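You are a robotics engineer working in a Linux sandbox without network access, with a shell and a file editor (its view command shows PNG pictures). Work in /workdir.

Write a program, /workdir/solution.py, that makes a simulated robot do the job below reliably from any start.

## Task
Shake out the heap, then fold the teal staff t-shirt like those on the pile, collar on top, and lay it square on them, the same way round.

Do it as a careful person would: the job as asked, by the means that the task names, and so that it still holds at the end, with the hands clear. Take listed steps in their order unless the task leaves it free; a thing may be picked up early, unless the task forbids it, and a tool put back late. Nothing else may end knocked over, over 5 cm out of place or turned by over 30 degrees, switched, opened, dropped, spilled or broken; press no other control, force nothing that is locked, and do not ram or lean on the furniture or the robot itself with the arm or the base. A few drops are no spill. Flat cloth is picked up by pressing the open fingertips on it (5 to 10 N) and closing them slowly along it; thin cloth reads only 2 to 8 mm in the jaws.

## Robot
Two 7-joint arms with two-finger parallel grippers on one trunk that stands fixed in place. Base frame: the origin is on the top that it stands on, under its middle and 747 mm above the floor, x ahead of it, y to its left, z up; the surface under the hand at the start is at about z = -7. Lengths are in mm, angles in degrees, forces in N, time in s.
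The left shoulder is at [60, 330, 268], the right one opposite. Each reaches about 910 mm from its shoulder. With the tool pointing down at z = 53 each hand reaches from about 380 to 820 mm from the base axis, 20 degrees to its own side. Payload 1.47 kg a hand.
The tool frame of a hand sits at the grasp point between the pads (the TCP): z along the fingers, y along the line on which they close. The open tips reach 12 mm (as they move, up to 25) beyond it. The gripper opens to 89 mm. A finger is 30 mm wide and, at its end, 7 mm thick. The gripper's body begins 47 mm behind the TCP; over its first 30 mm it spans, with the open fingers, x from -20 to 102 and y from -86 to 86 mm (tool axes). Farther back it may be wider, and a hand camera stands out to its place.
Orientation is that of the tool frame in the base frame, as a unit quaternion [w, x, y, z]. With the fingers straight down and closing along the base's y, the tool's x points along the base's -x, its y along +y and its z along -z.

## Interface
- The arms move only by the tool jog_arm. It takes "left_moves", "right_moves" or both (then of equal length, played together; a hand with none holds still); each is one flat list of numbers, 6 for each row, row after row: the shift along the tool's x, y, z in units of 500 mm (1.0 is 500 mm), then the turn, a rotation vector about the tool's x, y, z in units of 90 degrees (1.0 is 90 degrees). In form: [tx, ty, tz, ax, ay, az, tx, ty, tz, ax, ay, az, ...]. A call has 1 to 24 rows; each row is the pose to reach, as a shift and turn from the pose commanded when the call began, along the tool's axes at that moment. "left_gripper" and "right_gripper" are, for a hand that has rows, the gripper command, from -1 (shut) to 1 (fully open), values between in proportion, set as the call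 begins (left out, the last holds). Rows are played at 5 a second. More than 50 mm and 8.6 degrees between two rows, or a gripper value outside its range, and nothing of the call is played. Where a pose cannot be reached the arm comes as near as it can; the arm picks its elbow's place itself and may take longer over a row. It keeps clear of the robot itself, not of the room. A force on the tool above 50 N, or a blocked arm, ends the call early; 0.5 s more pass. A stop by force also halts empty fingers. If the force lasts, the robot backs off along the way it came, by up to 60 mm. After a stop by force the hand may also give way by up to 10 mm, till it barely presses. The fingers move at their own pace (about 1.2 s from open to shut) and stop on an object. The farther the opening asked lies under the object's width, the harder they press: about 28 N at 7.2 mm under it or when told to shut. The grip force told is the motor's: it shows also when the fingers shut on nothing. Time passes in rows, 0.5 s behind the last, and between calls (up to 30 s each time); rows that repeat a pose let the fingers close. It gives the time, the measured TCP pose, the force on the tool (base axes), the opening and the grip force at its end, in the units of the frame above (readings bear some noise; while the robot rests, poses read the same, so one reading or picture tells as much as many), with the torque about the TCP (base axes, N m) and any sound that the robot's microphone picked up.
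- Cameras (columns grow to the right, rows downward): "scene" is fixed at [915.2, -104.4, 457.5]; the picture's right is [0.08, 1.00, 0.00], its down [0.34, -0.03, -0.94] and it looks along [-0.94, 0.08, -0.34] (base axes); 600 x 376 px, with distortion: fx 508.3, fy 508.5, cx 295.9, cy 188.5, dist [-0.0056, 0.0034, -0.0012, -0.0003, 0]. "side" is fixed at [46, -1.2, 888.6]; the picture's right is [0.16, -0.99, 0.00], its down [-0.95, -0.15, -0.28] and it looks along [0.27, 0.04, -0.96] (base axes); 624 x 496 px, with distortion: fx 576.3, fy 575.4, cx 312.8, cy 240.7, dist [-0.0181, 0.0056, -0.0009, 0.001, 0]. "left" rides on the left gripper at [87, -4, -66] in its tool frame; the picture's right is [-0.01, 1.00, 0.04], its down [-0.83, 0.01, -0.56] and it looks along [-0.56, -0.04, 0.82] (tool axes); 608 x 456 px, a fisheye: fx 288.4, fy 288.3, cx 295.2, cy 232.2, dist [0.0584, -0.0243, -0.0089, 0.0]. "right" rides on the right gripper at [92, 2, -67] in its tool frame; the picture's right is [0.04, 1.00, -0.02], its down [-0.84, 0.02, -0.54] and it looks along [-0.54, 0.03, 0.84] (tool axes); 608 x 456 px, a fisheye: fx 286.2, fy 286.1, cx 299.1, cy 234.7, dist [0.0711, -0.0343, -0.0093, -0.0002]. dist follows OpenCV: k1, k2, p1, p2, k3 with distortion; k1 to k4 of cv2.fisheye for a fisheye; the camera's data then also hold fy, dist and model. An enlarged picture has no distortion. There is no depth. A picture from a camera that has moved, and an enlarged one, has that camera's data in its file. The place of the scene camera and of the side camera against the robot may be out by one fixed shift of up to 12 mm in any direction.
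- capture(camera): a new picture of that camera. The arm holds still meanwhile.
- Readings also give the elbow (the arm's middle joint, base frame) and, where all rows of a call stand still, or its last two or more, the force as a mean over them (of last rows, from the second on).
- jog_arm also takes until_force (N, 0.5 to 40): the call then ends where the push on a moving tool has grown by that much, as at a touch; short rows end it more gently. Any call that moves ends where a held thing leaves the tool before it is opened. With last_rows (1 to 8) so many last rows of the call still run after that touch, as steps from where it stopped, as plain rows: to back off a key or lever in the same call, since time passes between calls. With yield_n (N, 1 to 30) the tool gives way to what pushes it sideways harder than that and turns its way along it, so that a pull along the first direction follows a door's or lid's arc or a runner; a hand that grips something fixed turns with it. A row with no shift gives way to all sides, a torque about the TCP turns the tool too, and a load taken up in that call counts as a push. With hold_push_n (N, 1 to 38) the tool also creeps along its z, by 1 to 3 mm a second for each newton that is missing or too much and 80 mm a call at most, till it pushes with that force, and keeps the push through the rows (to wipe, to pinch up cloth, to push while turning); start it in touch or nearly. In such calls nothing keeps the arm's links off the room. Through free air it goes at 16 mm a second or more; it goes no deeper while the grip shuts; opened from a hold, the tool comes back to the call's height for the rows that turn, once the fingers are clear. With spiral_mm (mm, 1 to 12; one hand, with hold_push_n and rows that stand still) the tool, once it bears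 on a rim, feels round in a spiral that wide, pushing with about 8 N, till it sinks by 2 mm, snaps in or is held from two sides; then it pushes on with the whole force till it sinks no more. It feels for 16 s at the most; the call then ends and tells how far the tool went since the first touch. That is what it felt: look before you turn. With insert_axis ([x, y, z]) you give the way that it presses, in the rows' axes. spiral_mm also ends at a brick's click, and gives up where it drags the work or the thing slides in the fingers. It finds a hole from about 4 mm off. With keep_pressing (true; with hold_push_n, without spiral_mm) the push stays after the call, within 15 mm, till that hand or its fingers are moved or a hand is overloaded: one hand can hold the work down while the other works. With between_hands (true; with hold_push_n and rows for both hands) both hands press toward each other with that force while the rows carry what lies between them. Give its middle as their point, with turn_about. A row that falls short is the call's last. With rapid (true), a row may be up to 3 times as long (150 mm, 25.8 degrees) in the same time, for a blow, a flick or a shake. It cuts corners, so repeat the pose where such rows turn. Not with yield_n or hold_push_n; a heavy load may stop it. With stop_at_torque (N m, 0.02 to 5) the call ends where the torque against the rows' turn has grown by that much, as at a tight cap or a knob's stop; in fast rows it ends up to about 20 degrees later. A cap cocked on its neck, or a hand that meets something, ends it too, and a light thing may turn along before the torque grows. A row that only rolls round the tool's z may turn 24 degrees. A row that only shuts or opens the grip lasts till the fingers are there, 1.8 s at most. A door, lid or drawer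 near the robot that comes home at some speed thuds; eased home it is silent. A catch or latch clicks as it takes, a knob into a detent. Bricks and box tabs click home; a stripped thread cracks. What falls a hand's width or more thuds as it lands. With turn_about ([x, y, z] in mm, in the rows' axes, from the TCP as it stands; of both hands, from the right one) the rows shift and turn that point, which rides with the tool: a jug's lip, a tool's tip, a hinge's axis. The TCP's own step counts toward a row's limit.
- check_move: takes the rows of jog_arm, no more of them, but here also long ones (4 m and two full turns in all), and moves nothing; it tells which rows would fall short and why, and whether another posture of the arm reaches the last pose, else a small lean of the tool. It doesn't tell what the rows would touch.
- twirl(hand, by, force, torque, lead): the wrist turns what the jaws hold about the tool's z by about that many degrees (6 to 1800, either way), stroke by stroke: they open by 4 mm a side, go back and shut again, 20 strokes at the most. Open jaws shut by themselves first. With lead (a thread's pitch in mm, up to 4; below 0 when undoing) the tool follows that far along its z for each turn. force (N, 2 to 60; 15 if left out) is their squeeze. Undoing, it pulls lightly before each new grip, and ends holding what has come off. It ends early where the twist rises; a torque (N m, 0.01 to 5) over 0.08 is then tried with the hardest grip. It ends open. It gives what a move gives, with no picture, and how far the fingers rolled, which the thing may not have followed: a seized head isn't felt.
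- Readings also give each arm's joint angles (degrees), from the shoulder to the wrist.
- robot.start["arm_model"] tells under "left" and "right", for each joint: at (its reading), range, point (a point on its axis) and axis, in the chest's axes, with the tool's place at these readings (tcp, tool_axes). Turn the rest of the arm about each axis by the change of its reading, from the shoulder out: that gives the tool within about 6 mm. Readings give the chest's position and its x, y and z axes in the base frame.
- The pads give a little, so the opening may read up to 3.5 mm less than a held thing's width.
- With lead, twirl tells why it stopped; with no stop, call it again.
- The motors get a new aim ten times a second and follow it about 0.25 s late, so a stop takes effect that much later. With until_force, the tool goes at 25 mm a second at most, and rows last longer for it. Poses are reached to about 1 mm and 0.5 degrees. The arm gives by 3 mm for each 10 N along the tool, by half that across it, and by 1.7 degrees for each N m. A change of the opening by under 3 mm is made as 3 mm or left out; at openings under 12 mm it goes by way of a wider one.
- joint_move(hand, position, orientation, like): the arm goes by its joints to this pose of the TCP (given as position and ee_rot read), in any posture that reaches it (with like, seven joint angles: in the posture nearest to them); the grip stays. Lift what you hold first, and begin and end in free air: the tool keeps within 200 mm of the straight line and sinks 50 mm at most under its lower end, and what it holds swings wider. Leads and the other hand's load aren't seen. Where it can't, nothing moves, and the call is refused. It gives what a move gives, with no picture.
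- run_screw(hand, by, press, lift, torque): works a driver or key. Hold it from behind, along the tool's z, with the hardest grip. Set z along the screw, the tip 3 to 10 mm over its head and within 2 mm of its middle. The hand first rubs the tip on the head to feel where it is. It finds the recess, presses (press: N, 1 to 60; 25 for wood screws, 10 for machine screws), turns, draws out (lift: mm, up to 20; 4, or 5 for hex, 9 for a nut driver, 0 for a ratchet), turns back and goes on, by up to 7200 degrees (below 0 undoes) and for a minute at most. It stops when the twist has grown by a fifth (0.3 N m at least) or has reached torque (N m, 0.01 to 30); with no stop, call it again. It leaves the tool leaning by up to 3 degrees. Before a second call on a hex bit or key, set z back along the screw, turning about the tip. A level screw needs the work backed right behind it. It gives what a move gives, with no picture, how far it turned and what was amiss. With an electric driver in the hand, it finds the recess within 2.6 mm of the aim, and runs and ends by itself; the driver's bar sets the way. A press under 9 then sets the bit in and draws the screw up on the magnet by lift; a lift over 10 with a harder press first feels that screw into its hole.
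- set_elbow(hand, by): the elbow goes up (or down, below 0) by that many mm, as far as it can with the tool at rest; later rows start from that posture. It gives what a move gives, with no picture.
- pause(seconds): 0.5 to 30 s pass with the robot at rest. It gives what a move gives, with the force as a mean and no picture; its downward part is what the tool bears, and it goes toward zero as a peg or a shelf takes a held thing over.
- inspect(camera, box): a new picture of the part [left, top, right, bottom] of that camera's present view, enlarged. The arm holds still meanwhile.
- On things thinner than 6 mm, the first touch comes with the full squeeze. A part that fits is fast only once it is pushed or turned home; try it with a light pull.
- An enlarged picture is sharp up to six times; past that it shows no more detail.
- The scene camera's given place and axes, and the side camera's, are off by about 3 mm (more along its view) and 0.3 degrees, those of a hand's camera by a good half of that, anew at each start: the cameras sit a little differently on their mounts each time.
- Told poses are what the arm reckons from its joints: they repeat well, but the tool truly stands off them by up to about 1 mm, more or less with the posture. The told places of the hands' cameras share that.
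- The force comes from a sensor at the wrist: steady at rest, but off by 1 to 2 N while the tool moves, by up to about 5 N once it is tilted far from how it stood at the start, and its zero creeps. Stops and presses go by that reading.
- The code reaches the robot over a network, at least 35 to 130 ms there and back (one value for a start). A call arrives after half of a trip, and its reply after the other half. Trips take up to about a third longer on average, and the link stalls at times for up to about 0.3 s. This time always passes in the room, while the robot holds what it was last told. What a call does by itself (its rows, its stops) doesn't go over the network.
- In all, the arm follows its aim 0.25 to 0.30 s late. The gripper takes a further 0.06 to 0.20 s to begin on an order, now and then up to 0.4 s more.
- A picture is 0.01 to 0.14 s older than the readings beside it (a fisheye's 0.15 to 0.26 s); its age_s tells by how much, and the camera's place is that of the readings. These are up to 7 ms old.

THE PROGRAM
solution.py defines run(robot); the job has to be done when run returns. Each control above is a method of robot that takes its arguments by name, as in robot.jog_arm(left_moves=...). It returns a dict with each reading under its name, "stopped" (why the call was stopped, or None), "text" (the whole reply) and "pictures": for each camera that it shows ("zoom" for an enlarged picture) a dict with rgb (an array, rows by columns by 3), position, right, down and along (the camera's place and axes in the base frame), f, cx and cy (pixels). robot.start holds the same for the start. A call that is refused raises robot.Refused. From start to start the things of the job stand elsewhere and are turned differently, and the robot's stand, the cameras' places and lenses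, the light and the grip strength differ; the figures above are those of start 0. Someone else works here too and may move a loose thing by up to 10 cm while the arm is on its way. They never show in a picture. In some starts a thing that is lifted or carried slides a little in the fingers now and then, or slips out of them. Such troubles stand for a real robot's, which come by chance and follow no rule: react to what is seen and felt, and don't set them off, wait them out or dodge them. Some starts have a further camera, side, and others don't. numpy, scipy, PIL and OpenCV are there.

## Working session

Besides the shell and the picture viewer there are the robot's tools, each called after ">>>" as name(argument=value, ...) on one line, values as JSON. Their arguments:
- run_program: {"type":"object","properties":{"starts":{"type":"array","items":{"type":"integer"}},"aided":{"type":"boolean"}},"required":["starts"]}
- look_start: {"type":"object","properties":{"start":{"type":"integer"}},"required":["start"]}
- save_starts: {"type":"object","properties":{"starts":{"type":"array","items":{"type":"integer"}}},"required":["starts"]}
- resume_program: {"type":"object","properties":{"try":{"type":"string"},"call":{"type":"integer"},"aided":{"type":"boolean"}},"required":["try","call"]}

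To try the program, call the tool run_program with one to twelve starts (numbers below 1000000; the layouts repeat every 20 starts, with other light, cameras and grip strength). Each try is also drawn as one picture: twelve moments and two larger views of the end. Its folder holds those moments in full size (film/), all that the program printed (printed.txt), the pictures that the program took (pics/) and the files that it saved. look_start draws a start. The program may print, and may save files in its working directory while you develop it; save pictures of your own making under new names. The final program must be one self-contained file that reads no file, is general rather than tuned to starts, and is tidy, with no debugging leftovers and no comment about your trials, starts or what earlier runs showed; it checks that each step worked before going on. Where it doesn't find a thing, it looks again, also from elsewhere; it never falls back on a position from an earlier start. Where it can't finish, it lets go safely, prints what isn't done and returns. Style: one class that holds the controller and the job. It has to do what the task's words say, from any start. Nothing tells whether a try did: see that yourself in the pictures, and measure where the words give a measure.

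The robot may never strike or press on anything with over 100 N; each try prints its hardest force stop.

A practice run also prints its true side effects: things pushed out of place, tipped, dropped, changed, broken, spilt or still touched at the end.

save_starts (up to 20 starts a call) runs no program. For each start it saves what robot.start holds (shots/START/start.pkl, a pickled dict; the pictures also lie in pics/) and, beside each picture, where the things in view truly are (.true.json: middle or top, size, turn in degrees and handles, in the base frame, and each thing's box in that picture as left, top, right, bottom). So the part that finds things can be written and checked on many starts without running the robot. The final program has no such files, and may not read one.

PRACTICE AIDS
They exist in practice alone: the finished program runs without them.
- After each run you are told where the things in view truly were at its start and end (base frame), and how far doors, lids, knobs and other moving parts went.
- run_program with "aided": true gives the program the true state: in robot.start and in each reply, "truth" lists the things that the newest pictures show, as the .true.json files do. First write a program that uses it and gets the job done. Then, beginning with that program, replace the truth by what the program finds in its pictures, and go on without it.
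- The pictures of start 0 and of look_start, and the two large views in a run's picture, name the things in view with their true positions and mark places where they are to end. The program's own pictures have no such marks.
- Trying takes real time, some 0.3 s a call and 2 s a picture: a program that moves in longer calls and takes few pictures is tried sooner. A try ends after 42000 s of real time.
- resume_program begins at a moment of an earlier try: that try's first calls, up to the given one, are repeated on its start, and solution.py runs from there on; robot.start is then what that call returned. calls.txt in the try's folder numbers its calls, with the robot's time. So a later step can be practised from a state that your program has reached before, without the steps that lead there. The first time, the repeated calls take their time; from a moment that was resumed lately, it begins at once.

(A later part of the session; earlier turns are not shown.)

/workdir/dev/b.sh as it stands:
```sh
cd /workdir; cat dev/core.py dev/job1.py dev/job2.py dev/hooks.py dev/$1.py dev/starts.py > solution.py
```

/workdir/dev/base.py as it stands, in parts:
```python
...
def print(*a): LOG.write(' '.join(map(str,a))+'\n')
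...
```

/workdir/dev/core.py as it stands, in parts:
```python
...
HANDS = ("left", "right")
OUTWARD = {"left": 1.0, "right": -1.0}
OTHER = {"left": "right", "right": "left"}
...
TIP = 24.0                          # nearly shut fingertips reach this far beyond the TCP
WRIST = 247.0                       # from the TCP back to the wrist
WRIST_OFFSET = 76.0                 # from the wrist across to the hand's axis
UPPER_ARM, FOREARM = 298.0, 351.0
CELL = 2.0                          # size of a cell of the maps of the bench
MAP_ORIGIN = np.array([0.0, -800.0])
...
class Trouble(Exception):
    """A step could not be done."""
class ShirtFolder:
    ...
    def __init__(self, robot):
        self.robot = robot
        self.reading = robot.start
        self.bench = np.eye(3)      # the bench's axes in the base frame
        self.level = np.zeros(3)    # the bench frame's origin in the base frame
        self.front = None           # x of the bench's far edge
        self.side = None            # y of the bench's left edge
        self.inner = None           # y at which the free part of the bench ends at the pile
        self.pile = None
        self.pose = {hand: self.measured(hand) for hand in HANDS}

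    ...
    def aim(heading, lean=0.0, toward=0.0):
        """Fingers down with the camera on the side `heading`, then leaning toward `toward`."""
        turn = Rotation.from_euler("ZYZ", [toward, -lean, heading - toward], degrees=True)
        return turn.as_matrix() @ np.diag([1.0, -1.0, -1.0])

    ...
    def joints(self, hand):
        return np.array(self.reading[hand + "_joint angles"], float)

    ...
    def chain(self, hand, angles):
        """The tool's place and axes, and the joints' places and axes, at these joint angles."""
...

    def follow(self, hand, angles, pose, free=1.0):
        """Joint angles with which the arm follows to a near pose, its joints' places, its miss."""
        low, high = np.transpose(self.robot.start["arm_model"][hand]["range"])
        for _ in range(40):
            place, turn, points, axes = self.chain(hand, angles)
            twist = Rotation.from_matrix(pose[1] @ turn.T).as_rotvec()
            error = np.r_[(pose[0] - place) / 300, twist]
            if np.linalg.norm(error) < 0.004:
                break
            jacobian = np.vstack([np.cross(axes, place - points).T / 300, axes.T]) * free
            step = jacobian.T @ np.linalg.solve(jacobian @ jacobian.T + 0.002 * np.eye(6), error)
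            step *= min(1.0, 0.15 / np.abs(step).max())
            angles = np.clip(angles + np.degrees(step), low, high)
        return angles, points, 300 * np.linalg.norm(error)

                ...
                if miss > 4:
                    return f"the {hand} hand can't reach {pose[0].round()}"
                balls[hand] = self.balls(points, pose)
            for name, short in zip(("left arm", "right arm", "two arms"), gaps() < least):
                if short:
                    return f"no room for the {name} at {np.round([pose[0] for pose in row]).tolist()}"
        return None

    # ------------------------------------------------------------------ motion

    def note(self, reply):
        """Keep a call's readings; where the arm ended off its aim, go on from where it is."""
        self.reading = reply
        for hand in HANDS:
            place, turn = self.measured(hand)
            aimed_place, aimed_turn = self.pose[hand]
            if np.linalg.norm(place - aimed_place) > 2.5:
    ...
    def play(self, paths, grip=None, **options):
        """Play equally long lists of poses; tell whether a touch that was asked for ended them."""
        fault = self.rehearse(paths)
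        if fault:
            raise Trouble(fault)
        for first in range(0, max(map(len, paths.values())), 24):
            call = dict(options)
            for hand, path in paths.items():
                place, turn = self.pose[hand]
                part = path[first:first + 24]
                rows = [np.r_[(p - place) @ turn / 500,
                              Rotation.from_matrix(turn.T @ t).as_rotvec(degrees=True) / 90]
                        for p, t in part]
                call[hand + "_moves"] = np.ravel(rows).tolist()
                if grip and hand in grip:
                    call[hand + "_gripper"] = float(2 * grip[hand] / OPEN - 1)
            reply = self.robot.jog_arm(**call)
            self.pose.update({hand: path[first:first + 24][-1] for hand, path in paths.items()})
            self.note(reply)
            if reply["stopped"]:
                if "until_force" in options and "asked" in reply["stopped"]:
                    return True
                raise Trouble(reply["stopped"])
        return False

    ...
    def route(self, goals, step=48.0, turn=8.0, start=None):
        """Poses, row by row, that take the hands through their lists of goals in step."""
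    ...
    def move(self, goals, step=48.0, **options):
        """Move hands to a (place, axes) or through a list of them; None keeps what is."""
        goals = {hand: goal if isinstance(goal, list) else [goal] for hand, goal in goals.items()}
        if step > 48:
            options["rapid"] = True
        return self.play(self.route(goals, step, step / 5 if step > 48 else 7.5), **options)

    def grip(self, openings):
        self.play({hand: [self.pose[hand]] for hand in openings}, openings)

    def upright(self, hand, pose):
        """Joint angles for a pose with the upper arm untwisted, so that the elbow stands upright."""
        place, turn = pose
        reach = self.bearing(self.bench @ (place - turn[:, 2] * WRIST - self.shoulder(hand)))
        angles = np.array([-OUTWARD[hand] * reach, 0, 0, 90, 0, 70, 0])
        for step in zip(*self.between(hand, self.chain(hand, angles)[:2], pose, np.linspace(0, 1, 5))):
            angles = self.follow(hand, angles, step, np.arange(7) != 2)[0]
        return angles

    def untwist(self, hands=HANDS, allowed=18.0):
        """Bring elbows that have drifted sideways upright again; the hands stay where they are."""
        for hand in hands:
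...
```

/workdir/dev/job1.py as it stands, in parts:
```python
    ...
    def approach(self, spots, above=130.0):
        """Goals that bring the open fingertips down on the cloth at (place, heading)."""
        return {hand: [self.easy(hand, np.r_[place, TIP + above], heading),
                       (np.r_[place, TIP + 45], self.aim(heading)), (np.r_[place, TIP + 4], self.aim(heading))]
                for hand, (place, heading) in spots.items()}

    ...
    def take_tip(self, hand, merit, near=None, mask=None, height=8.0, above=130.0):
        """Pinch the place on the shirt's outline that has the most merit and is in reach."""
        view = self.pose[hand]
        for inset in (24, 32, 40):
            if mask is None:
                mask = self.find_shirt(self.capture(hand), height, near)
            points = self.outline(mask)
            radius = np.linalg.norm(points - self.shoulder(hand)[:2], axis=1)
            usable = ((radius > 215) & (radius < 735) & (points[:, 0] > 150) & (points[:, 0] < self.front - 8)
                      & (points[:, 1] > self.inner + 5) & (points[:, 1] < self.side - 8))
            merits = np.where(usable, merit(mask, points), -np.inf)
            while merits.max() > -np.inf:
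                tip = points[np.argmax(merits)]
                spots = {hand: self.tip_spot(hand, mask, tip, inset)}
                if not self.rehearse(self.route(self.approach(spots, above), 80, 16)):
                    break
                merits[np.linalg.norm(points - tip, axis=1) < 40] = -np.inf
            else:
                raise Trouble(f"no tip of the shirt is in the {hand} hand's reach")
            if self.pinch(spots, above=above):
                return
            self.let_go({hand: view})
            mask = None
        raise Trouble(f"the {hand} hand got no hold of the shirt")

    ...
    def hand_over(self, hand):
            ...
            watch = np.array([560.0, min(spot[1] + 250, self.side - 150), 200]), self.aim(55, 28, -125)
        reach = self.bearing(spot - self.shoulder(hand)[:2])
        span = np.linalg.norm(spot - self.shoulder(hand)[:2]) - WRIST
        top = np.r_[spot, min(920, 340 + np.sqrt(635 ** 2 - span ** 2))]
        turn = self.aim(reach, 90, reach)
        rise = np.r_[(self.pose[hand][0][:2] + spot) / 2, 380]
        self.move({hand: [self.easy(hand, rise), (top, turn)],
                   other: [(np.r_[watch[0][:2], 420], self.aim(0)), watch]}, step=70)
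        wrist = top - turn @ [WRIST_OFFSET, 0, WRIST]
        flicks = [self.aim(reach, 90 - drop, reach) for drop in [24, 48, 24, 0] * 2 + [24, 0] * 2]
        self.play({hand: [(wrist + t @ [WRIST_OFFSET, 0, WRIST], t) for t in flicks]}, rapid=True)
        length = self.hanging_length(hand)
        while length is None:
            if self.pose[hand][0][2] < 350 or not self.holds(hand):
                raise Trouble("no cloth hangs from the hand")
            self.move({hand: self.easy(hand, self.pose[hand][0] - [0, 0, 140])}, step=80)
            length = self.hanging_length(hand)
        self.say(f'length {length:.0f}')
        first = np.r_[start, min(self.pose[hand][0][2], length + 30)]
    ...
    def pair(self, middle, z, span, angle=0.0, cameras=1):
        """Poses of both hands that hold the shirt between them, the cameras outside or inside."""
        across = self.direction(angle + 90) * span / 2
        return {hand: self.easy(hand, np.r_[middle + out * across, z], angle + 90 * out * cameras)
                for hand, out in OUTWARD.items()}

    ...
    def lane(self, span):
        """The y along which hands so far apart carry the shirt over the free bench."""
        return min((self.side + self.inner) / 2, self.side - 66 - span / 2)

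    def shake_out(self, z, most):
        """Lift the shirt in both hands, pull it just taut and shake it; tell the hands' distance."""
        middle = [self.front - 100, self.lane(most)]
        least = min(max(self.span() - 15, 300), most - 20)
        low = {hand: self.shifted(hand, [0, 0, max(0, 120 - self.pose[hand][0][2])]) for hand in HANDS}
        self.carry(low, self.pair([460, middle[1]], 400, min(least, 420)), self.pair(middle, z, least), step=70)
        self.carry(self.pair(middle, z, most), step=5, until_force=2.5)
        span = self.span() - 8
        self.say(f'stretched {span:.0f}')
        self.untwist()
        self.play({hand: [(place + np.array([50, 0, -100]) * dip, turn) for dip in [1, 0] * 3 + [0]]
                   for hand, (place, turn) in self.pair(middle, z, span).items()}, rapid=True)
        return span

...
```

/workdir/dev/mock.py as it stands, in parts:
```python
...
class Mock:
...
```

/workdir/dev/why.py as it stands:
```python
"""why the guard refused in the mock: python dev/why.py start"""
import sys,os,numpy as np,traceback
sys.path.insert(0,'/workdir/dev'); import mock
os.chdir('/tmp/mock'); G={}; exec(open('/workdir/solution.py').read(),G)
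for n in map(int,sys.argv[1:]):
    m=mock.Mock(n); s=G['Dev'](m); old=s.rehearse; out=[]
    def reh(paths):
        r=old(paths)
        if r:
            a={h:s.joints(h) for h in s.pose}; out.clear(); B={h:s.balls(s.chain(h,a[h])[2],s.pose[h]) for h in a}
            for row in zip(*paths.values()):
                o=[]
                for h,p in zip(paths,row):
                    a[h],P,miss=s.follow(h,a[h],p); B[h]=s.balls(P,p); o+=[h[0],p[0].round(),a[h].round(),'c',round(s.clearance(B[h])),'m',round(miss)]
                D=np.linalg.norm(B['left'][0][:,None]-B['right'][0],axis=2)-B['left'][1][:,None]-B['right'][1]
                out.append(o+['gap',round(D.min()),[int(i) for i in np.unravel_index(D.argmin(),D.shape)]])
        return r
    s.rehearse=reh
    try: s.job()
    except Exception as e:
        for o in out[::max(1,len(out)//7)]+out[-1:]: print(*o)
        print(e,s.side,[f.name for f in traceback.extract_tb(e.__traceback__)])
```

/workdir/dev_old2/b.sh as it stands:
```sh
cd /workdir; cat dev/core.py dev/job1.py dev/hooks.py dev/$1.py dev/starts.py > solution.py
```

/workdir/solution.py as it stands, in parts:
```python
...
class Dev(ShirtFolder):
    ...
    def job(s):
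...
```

```bash
cd /workdir && sed -i 's/self.side - 66 - span \/ 2/self.side - 86 - span \/ 2/' dev/job1.py && sh dev/b.sh e7 && cat > dev/m.sh <<'E'
cd /workdir; export OMP_NUM_THREADS=1 OPENBLAS_NUM_THREADS=1; sed 's#/tmp/mock#/tmp/mock2#g' dev/mock.py > /tmp/mock2.py
python dev/mock.py $(seq 0 9) > /tmp/m1 & python /tmp/mock2.py $(seq 10 19) > /tmp/m2; wait; cat /tmp/m1 /tmp/m2
E
sh dev/m.sh; python dev/why.py 0 9
```

```text
0 t 151 gap (9, 34, (13, 12)) j3 46 | [#72 3s t=151] Trouble('no room for the left arm at [[270.0, 276.0, 109.0], [270.0, -127.0, 109.0]]')
1 t 111 gap (84, 17, (11, 16)) j3 72 | [#52 2s t=111] Trouble("the right hand can't reach [342. 120. 230.]")
2 t 109 gap (84, 9, ()) j3 52 | [#52 2s t=109] Trouble("the right hand can't reach [342. 181. 230.]")
3 t 63 gap (40, 17, (11, 16)) j3 73 | [#26 1s t=59] AssertionError('row too long')
4 t 183 gap (24, 76, ()) j3 57 | [#87 3s t=183] Trouble('no room for the left arm at [[272.0, 120.0, 315.0], [489.0, 92.0, 319.0]]')
5 t 110 gap (95, 17, (11, 16)) j3 56 | [#52 2s t=110] Trouble("the right hand can't reach [342. 155. 230.]")
6 t 156 gap (50, 62, (13, 12)) j3 60 | [#73 3s t=156] Trouble('no room for the left arm at [[252.0, 456.0, 107.0], [252.0, 52.0, 107.0]]')
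7 t 177 gap (24, 75, ()) j3 57 | [#85 3s t=177] Trouble('no room for the left arm at [[293.0, 114.0, 363.0], [510.0, 79.0, 368.0]]')
8 t 123 gap (15, 9, ()) j3 52 | [#59 2s t=123] Trouble('no room for the two arms at [[277.0, 139.0, 189.0], [479.0, 65.0, 189.0]]')
9 t 127 gap (19, 33, (13, 12)) j3 40 | [#59 2s t=127] Trouble('no room for the two arms at [[257.0, -193.0, 174.0], [525.0, -193.0, 174.0]]')
10 t 111 gap (33, 9, ()) j3 61 | [#52 2s t=111] Trouble("the right hand can't reach [342. 134. 230.]")
11 t 111 gap (99, 17, (11, 16)) j3 58 | [#52 2s t=111] Trouble("the right hand can't reach [342. 138. 230.]")
12 t 110 gap (90, 17, (11, 16)) j3 53 | [#52 2s t=110] Trouble("the right hand can't reach [342. 167. 230.]")
13 t 177 gap (6, 75, ()) j3 57 | [#85 3s t=177] Trouble('no room for the left arm at [[263.0, 118.0, 348.0], [481.0, 89.0, 353.0]]')
14 t 184 gap (25, 76, ()) j3 73 | [#87 3s t=184] Trouble('no room for the left arm at [[303.0, 93.0, 350.0], [520.0, 55.0, 355.0]]')
15 t 111 gap (60, 9, ()) j3 55 | [#52 2s t=111] Trouble("the right hand can't reach [342. 153. 230.]")
16 t 177 gap (21, 75, ()) j3 54 | [#85 3s t=177] Trouble('no room for the left arm at [[245.0, 91.0, 305.0], [455.0, 93.0, 308.0]]')
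17 t 110 gap (98, 26, ()) j3 62 | [#52 2s t=110] Trouble("the right hand can't reach [342. 130. 230.]")
18 t 110 gap (96, 17, (11, 16)) j3 57 | [#52 2s t=110] Trouble("the right hand can't reach [342. 122. 230.]")
19 t 151 gap (36, 60, (13, 10)) j3 57 | [#72 3s t=151] Trouble('no room for the left arm at [[270.0, 348.0, 69.0], [270.0, -56.0, 69.0]]')
l [421. 125. 437.] [ 19. -16.   7. 101.   1.  90.  15.] c 32 m 0 r [ 421. -346.  437.] [ -3. -21.   1. 105.   2.  90. -18.] c 43 m 0 gap 317 [17, 18]
l [395. 151. 388.] [ 21. -23.   4. 115.   2.  85.  -0.] c 13 m 1 r [ 395. -308.  388.] [  1. -23.   3. 114.   3.  90. -26.] c 32 m 0 gap 306 [16, 16]
l [372. 174. 345.] [ 22. -23.   1. 120.   1.  89. -13.] c 11 m 1 r [ 372. -275.  345.] [  5. -22.   5. 120.   3.  90. -32.] c 35 m 0 gap 257 [16, 16]
l [348. 198. 300.] [ 24. -22.  -2. 126.   1.  90. -26.] c 9 m 1 r [ 348. -240.  300.] [  9. -22.   8. 126.   4.  88. -38.] c 38 m 0 gap 212 [16, 16]
l [323. 223. 253.] [ 25. -21.  -5. 133.  -0.  90. -40.] c 7 m 1 r [ 323. -204.  253.] [ 13. -21.  12. 133.   4.  82. -43.] c 41 m 0 gap 173 [16, 16]
l [297. 249. 204.] [ 26. -20.  -9. 141.  -2.  86. -55.] c 5 m 0 r [ 297. -166.  204.] [ 18. -21.  16. 141.   6.  73. -49.] c 45 m 0 gap 143 [16, 16]
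l [270. 276. 154.] [ 26. -20. -13. 150.  -3.  80. -71.] c 1 m 0 r [ 270. -128.  154.] [ 24. -21.  20. 149.   8.  59. -54.] c 48 m 1 gap 129 [16, 16]
l [270. 276. 109.] [ 24. -31. -13. 165.  -7.  61. -69.] c -21 m 0 r [ 270. -127.  109.] [ 26. -21.  21. 159.  11.  41. -56.] c 50 m 0 gap 138 [16, 16]
l [270. 276.  69.] [ 20. -41. -12. 181. -12.  40. -68.] c -31 m 1 r [ 270. -127.   69.] [ 25. -13.  22. 162.  10.  31. -55.] c 59 m 0 gap 143 [16, 16]
l [270. 276.  28.] [ 20. -25. -14. 181. -15.  22. -67.] c -3 m 13 r [ 270. -127.   28.] [ 22.  -3.  24. 163.   4.  20. -51.] c 18 m 1 gap 143 [16, 16]
l [270. 276.  28.] [ 20. -25. -14. 181. -15.  22. -67.] c -3 m 13 r [ 270. -127.   28.] [ 22.  -3.  24. 163.   4.  20. -51.] c 18 m 1 gap 143 [16, 16]
no room for the left arm at [[270.0, 276.0, 109.0], [270.0, -127.0, 109.0]] 384.0 ['<module>', 'job', 'turn_over', 'turn_over', 'pinch', 'move', 'play']
l [418.  19. 437.] [38. -2.  4. 86. -4. 93. 51.] c 74 m 1 r [ 463. -415.  437.] [-16. -13.   5.  97.   1.  90.  -5.] c 90 m 1 gap 277 [17, 18]
l [386. -23. 385.] [41. -2.  7. 94. -3. 86. 65.] c 77 m 1 r [ 475. -371.  385.] [-14. -13.   9. 106.   2.  83.   8.] c 87 m 1 gap 204 [17, 18]
l [353. -66. 332.] [ 44.   1.  10. 100.  -3.  79.  79.] c 86 m 1 r [ 488. -326.  332.] [-13. -11.  14. 112.   2.  76.  22.] c 96 m 1 gap 131 [13, 11]
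l [ 321. -108.  279.] [ 47.   5.  13. 103.  -3.  72.  92.] c 103 m 1 r [ 500. -282.  279.] [-11.  -7.  18. 116.   1.  69.  36.] c 117 m 1 gap 62 [13, 11]
l [ 289. -151.  227.] [ 51.  11.  15. 104.  -4.  65. 106.] c 111 m 1 r [ 513. -238.  227.] [ -9.  -0.  22. 118.  -1.  62.  50.] c 150 m 1 gap 14 [13, 11]
l [ 257. -193.  174.] [ 55.  19.  16. 102.  -6.  59. 119.] c 96 m 1 r [ 525. -193.  174.] [ -6.   9.  25. 117.  -4.  55.  65.] c 164 m 0 gap -10 [13, 10]
l [ 257. -193.  122.] [ 55.  23.  15. 106.  -7.  52. 120.] c 100 m 0 r [ 525. -193.  122.] [ -5.  14.  24. 120.  -7.  47.  67.] c 112 m 0 gap 10 [13, 10]
l [ 257. -193.   69.] [ 56.  28.  14. 108.  -9.  45. 121.] c 59 m 0 r [ 525. -193.   69.] [ -4.  20.  22. 122. -11.  40.  70.] c 59 m 0 gap 31 [13, 10]
l [ 257. -193.   28.] [ 57.  33.  13. 108. -11.  40. 122.] c 18 m 0 r [ 525. -193.   28.] [ -2.  25.  20. 123. -15.  34.  72.] c 18 m 0 gap 44 [13, 11]
l [ 257. -193.   28.] [ 57.  33.  13. 108. -11.  40. 122.] c 18 m 0 r [ 525. -193.   28.] [ -2.  25.  20. 123. -15.  34.  72.] c 18 m 0 gap 44 [13, 11]
no room for the two arms at [[257.0, -193.0, 174.0], [525.0, -193.0, 174.0]] 392.0 ['<module>', 'job', 'spread', 'swap_hands', 'swap_hands', 'pinch', 'move', 'play']
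```

```bash
cd /workdir && python - <<'E'
s=open('dev/core.py').read()
a=s.index('    def follow(self'); b=s.index('    # ------------------------------------------------------------------ motion')
new='''    def response(self, hand, angles, free=1.0):
        """The tool's pose, and how the joints answer its shift (by 300 mm) and turn (by a radian)."""
        place, turn, points, axes = self.chain(hand, angles)
        jacobian = np.vstack([np.cross(axes, place - points).T / 300, axes.T]) * free
        return place, turn, jacobian.T @ np.linalg.inv(jacobian @ jacobian.T + 0.002 * np.eye(6))

    def follow(self, hand, angles, pose, free=1.0):
        """Joint angles with which the arm follows to a near pose, and by how much it misses it."""
        low, high = np.transpose(self.robot.start["arm_model"][hand]["range"])
        for _ in range(25):
            place, turn, response = self.response(hand, angles, free)
            error = np.r_[(pose[0] - place) / 300, Rotation.from_matrix(pose[1] @ turn.T).as_rotvec()]
            if np.linalg.norm(error) < 0.004:
                break
            step = response @ error
            angles = np.clip(angles + np.degrees(step * min(1.0, 0.15 / np.abs(step).max())), low, high)
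        return angles, 300 * np.linalg.norm(error)

    def balls(self, hand, angles):
        """Centres of the balls that cover an arm, from its foot to its fingers."""
        place, turn, points, _ = self.chain(hand, angles)
        return np.vstack([np.linspace(points[0] - [0, 0, 230], points[0], 4), np.linspace(points[0], points[2], 4),
                          np.linspace(points[3], points[4], 5), place + HAND_BALLS @ turn.T])

    def margins(self, hand, angles, other):
        """How far an arm is from its joints' stops, its reach, the room and the other arm's balls."""
        centres = self.balls(hand, angles)
        x, y, z = centres.T
        low, high = np.transpose(self.robot.start["arm_model"][hand]["range"])
        reach = UPPER_ARM + FOREARM - 4 - np.linalg.norm(centres[12] - centres[3])
        beside = np.maximum(self.side + 70 - y, x - self.front + 100) - BALL_RADII - BALL_BULGES
        room = np.min([x + 100, np.hypot(x, y) - BALL_RADII - 25, beside], axis=0)
        apart = (np.linalg.norm(centres[:, None] - other, axis=2) - BALL_RADII).min(axis=1) - BALL_RADII
        return np.r_[3 * (angles - low), 3 * (high - angles), 1.5 * reach, room[7:], apart[5:], z[-1] - 10]

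    def rehearse(self, paths, give=False):
        """The paths, tried on the arms' model; with `give`, the hands lean where that makes room."""
        angles = {hand: self.joints(hand) for hand in HANDS}
        balls = {hand: self.balls(hand, angles[hand]) for hand in HANDS}
        least = {hand: np.minimum(0, self.margins(hand, angles[hand], balls[OTHER[hand]]) - 3) for hand in paths}
        leans = {hand: np.zeros(3) for hand in paths}
        tried = {hand: [] for hand in paths}
        for row in zip(*paths.values()):
            poses, misses = {}, {}
            for hand, pose in zip(paths, row):
                poses[hand] = self.leaning(pose, leans[hand])
                angles[hand], misses[hand] = self.follow(hand, angles[hand], poses[hand])
                balls[hand] = self.balls(hand, angles[hand])
            for hand, pose in zip(paths, row):
                other = balls[OTHER[hand]]
                margins = self.margins(hand, angles[hand], other)
                for _ in range(2 if give and (leans[hand].any() or margins.min() < COMFORT) else 0):
                    leans[hand] = self.relief(hand, angles[hand], other, margins, leans[hand])
                    poses[hand] = self.leaning(pose, leans[hand])
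                    angles[hand], misses[hand] = self.follow(hand, angles[hand], poses[hand])
                    margins = self.margins(hand, angles[hand], other)
                if misses[hand] > 4:
                    raise Trouble(f"the {hand} hand can't reach {pose[0].round()}")
                if (margins < least[hand]).any():
                    raise Trouble(f"the {hand} arm has no room at {pose[0].round()}")
                tried[hand].append(poses[hand])
        return tried

    @staticmethod
    def leaning(pose, lean):
        """A pose turned about its fingertips by a rotation vector in the tool's axes."""
        turn = pose[1] @ Rotation.from_rotvec(lean, degrees=True).as_matrix()
        return pose[0] + TIP * (pose[1][:, 2] - turn[:, 2]), turn

    def relief(self, hand, angles, other, margins, lean):
        """The least lean of the hand that makes its arm's margins comfortable."""
        place, turn, response = self.response(hand, angles)
        slopes = np.transpose([self.margins(hand, angles + response[:, 3:] @ axis, other) - margins
                               for axis in turn.T])
        stiffness = np.diag([np.interp(place[2], [40, 130], [25, 0.6]), 0.6, 0.6])
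        needs = COMFORT - margins + slopes @ lean
        wanted = lean
        for _ in range(6):
            tight = slopes @ wanted < needs
            best = np.linalg.solve(slopes[tight].T @ slopes[tight] + stiffness, slopes[tight].T @ needs[tight])
            wanted = min(np.linspace(wanted, best, 9),
                         key=lambda w: w @ stiffness @ w + (np.maximum(needs - slopes @ w, 0) ** 2).sum())
        return lean + np.clip(wanted - lean, -10, 10)

'''
s=s[:a]+new+s[b:]
s=s.replace('''CELL = 2.0 ''','''HAND_BALLS = np.array([[0, 0, -WRIST], [0, 0, -180], [0, 0, -110], [95, 0, -80], [0, 50, -65], [0, -50, -65], [0, 0, 0]])
BALL_RADII = np.array([55] * 4 + [65] * 4 + [70] * 5 + [50, 45, 55, 35, 30, 30, 20])
BALL_BULGES = np.array([0] * 7 + [-15, 20, 20, 10] + [0] * 9)   # how much wider the links are sideways
COMFORT = 15.0                      # the margin that the arms like to keep
CELL = 2.0 ''')
s=s.replace('''        fault = self.rehearse(paths)
        if fault:
            raise Trouble(fault)
''','')
s=s.replace("self.front = None   ","self.front = np.inf ").replace("self.side = None   ","self.side = np.inf ")
s=s.replace('''        if step > 48:
            options["rapid"] = True
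        return self.play(self.route(goals, step, step / 5 if step > 48 else 7.5), **options)
''','''        if step > 48:
            options["rapid"] = True
        paths = self.rehearse(self.route(goals, step, step / 5 if step > 48 else 7.5), give=True)
        return self.play(self.split(paths, 3 if step > 48 else 1), **options)

    def split(self, paths, pace):
        """The paths with rows added where one is too long to be played."""
        parts = {hand: [self.pose[hand]] for hand in paths}
        for row in zip(*paths.values()):
            steps = {hand: (place - parts[hand][-1][0], Rotation.from_matrix(turn @ parts[hand][-1][1].T).as_rotvec())
                     for hand, (place, turn) in zip(paths, row)}
            size = max(max(np.linalg.norm(shift) / 49.5, np.linalg.norm(twist) / 0.148) for shift, twist in steps.values())
            shares = np.linspace(0, 1, int(size / pace) + 2)[1:]
            for hand, (shift, twist) in steps.items():
                place, turn = parts[hand][-1]
                parts[hand] += [(place + shift * k, Rotation.from_rotvec(twist * k).as_matrix() @ turn) for k in shares]
        return {hand: part[1:] for hand, part in parts.items()}
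''')
open('dev/core.py','w').write(s)
s=open('dev/job1.py').read()
s=s.replace('''                if not self.rehearse(self.route(self.approach(spots, above), 80, 16)):
                    break
                merits[np.linalg.norm(points - tip, axis=1) < 40] = -np.inf
''','''                try:
                    self.rehearse(self.route(self.approach(spots, above), 80, 16), give=True)
                    break
                except Trouble:
                    merits[np.linalg.norm(points - tip, axis=1) < 40] = -np.inf
''')
s=s.replace('''        self.play({hand: [(wrist + t @ [WRIST_OFFSET, 0, WRIST], t) for t in flicks]}, rapid=True)''',
'''        self.play(self.rehearse({hand: [(wrist + t @ [WRIST_OFFSET, 0, WRIST], t) for t in flicks]}), rapid=True)''')
s=s.replace('''        wrist = top - turn @ [WRIST_OFFSET, 0, WRIST]
        flicks = [self.aim(reach, 90 - drop, reach) for drop in [24, 48, 24, 0] * 2 + [24, 0] * 2]''','''        top, turn = self.pose[hand]
        wrist = top - turn @ [WRIST_OFFSET, 0, WRIST]
        flicks = turn @ Rotation.from_euler("y", -24 * np.c_[[1, 2, 1, 0] * 2 + [1, 0] * 2], degrees=True).as_matrix()''')
s=s.replace('''        self.play({hand: [(place + np.array([50, 0, -100]) * dip, turn) for dip in [1, 0] * 3 + [0]]
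                   for hand, (place, turn) in self.pair(middle, z, span).items()}, rapid=True)''','''        self.play(self.rehearse({hand: [(place + [50 * dip, -4 * OUTWARD[hand], -100 * dip], turn) for dip in [1, 0] * 3 + [0]]
                                 for hand, (place, turn) in self.pose.items()}), rapid=True)''')
s=s.replace("(radius > 215)","(radius > 240)")
open('dev/job1.py','w').write(s)
E
cat > dev/why.py <<'E'
"""why the guard refused in the mock: python dev/why.py start"""
import sys,os,numpy as np,traceback
sys.path.insert(0,'/workdir/dev'); import mock
os.chdir('/tmp/mock'); G={}; exec(open('/workdir/solution.py').read(),G)
N=[f'lo{i+1}' for i in range(7)]+[f'hi{i+1}' for i in range(7)]+['reach']+[f'room{i}' for i in range(7,20)]+[f'apart{i}' for i in range(5,20)]+['z']
for n in map(int,sys.argv[1:]):
    m=mock.Mock(n); s=G['Dev'](m)
    try: s.job()
    except Exception as e:
        tb=e.__traceback__
        while tb.tb_next: tb=tb.tb_next
        L=tb.tb_frame.f_locals; print(n,e,'side',s.side,[f.name for f in traceback.extract_tb(e.__traceback__)][2:])
        if 'margins' in L: print('   ',{N[i]:round(v) for i,v in enumerate(L['margins']) if v<12},'lean',L['leans'],'\n    q',L['angles'],'row',len(L['tried'][L['hand']]),'of',len(L['paths'][L['hand']]),'q0',s.joints(L['hand']))
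E
sh dev/b.sh e7; sh dev/m.sh
```

```text
0 t 213 gap (9, 95, (12, 5)) j3 52 |    q [26. -4.  5. 80. -3. 99. 33.] [-18. -12.   9.  88.   3.  98. -10.]
1 t 212 gap (10, 100, (16, 15)) j3 72 |    q [ 8. -9.  8. 85. -0. 98. 12.] [ -3. -18.   7.  94.   1.  98.   8.]
2 t 209 gap (10, 89, (17, 10)) j3 52 |    q [ 21. -18. -13.  92.  -5.  99.  10.] [16. -8.  4. 83. -1. 99. 18.]
3 t 219 gap (10, 92, (12, 4)) j3 155 |    q [-114.    5.  144.   81.   -6.   98.   24.] [-12. -20.   9.  96.   3.  98.   2.]
4 t 221 gap (10, 102, (16, 15)) j3 59 |    q [ 21. -12.  -8.  89.  -3.  97.  10.] [ 10. -14.   6.  90.  -1.  98.  18.]
5 t 207 gap (25, 73, ()) j3 56 |    q [ 14. -14.  -4.  90.  -2.  99.   9.] [ 11. -11.   5.  87.  -1.  99.  16.]
6 t 221 gap (10, 102, (16, 15)) j3 60 |    q [ 15. -11.  -2.  88.  -1.  98.  10.] [  9. -14.   6.  91.  -0.  98.  17.]
7 t 212 gap (16, 99, (16, 15)) j3 57 |    q [ -3. -10.  11.  86.   1.  99.   5.] [ 15. -12.   4.  87.  -1.  99.  22.]
8 t 212 gap (5, 60, (13, 13)) j3 57 |    q [ 20. -19. -13.  94.  -5.  99.  10.] [14. -6.  8. 81. -1. 99. 18.]
9 t 191 gap (6, 93, (12, 5)) j3 80 | [#96 4s t=191] Trouble('the left arm has no room at [ 297. -542.  327.]')
10 t 206 gap (18, 98, (16, 15)) j3 65 |    q [  9. -11.   5.  88.  -0.  97.  11.] [ 10. -15.   5.  92.  -1.  97.  17.]
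11 t 213 gap (11, 91, (17, 10)) j3 58 |    q [  8. -12.   2.  88.  -0.  98.   9.] [  7. -14.   5.  90.  -0.  99.  14.]
12 t 207 gap (12, 89, (17, 10)) j3 53 |    q [ 19. -18. -10.  93.  -4.  99.  11.] [15. -8.  4. 83. -1. 99. 16.]
13 t 216 gap (13, 100, (16, 15)) j3 57 |    q [ 18. -13.  -9.  90.  -3.  97.   6.] [ 12. -13.   6.  89.  -1.  98.  20.]
14 t 222 gap (16, 102, (16, 15)) j3 73 |    q [10. -9.  6. 86. -0. 97. 12.] [  5. -17.   5.  94.   0.  98.  14.]
15 t 204 gap (15, 88, (17, 10)) j3 55 |    q [-10. -15.  13.  90.   3.  99.   5.] [14. -9.  5. 85. -1. 99. 17.]
16 t 214 gap (10, 86, (17, 10)) j3 124 |    q [-162.  -33.  124.   27. -144.  -95.  171.] [  9. -12.   6.  89.  -0.  97.  15.]
17 t 212 gap (18, 100, (16, 15)) j3 62 |    q [ 12. -10.   2.  86.  -1.  98.  10.] [  4. -16.   6.  92.   0.  98.  13.]
18 t 212 gap (13, 91, (17, 10)) j3 80 |    q [ 12. -14.  -0.  90.  -1.  97.  12.] [  5. -13.   7.  90.   0.  97.  12.]
19 t 211 gap (7, 73, ()) j3 161 |    q [-123.   10.  152.   85.   -8.   99.   28.] [ 32. -16. -20.  91.  -7.  98.  11.]
```

```bash
cd /workdir && ls dev runs && wc -l dev/*.py && cat dev/b.sh dev/m.sh
```

```text
dev:
b.sh
base.py
cam.py
core.py
e1.py
e2.py
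e3.py
e4.py
e5.py
e6.py
e7.py
hooks.py
job1.py
job2.py
kin.py
m.sh
mock.py
mont.py
off.py
pv.py
raw.py
sm.py
starts.py
wall.py
why.py

runs:
002_start1
003_start2
004_start0
004_start12
004_start7
004_start9
005_start0
005_start12
005_start15
005_start18
005_start19
005_start7
005_start8
005_start9
006_start0
006_start12
007_start1
007_start12
007_start13
007_start14
007_start19
007_start2
007_start3
007_start4
007_start5
007_start6
007_start7
007_start8
008_start7
009_start8
010_start7
011_start1
011_start12
011_start13
011_start14
011_start19
011_start2
011_start3
011_start4
011_start5
011_start6
011_start7
011_start8
   90 dev/base.py
   44 dev/cam.py
  468 dev/core.py
   16 dev/e1.py
   13 dev/e2.py
   44 dev/e3.py
   25 dev/e4.py
   45 dev/e5.py
  115 dev/e6.py
   62 dev/e7.py
   39 dev/hooks.py
  330 dev/job1.py
  114 dev/job2.py
   24 dev/kin.py
   68 dev/mock.py
   12 dev/mont.py
   26 dev/off.py
    6 dev/pv.py
    7 dev/raw.py
   11 dev/sm.py
    1 dev/starts.py
    8 dev/wall.py
   13 dev/why.py
 1581 total
cd /workdir; cat dev/core.py dev/job1.py dev/job2.py dev/hooks.py dev/$1.py dev/starts.py > solution.py
cd /workdir; export OMP_NUM_THREADS=1 OPENBLAS_NUM_THREADS=1; sed 's#/tmp/mock#/tmp/mock2#g' dev/mock.py > /tmp/mock2.py
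python dev/mock.py $(seq 0 9) > /tmp/m1 & python /tmp/mock2.py $(seq 10 19) > /tmp/m2; wait; cat /tmp/m1 /tmp/m2
```

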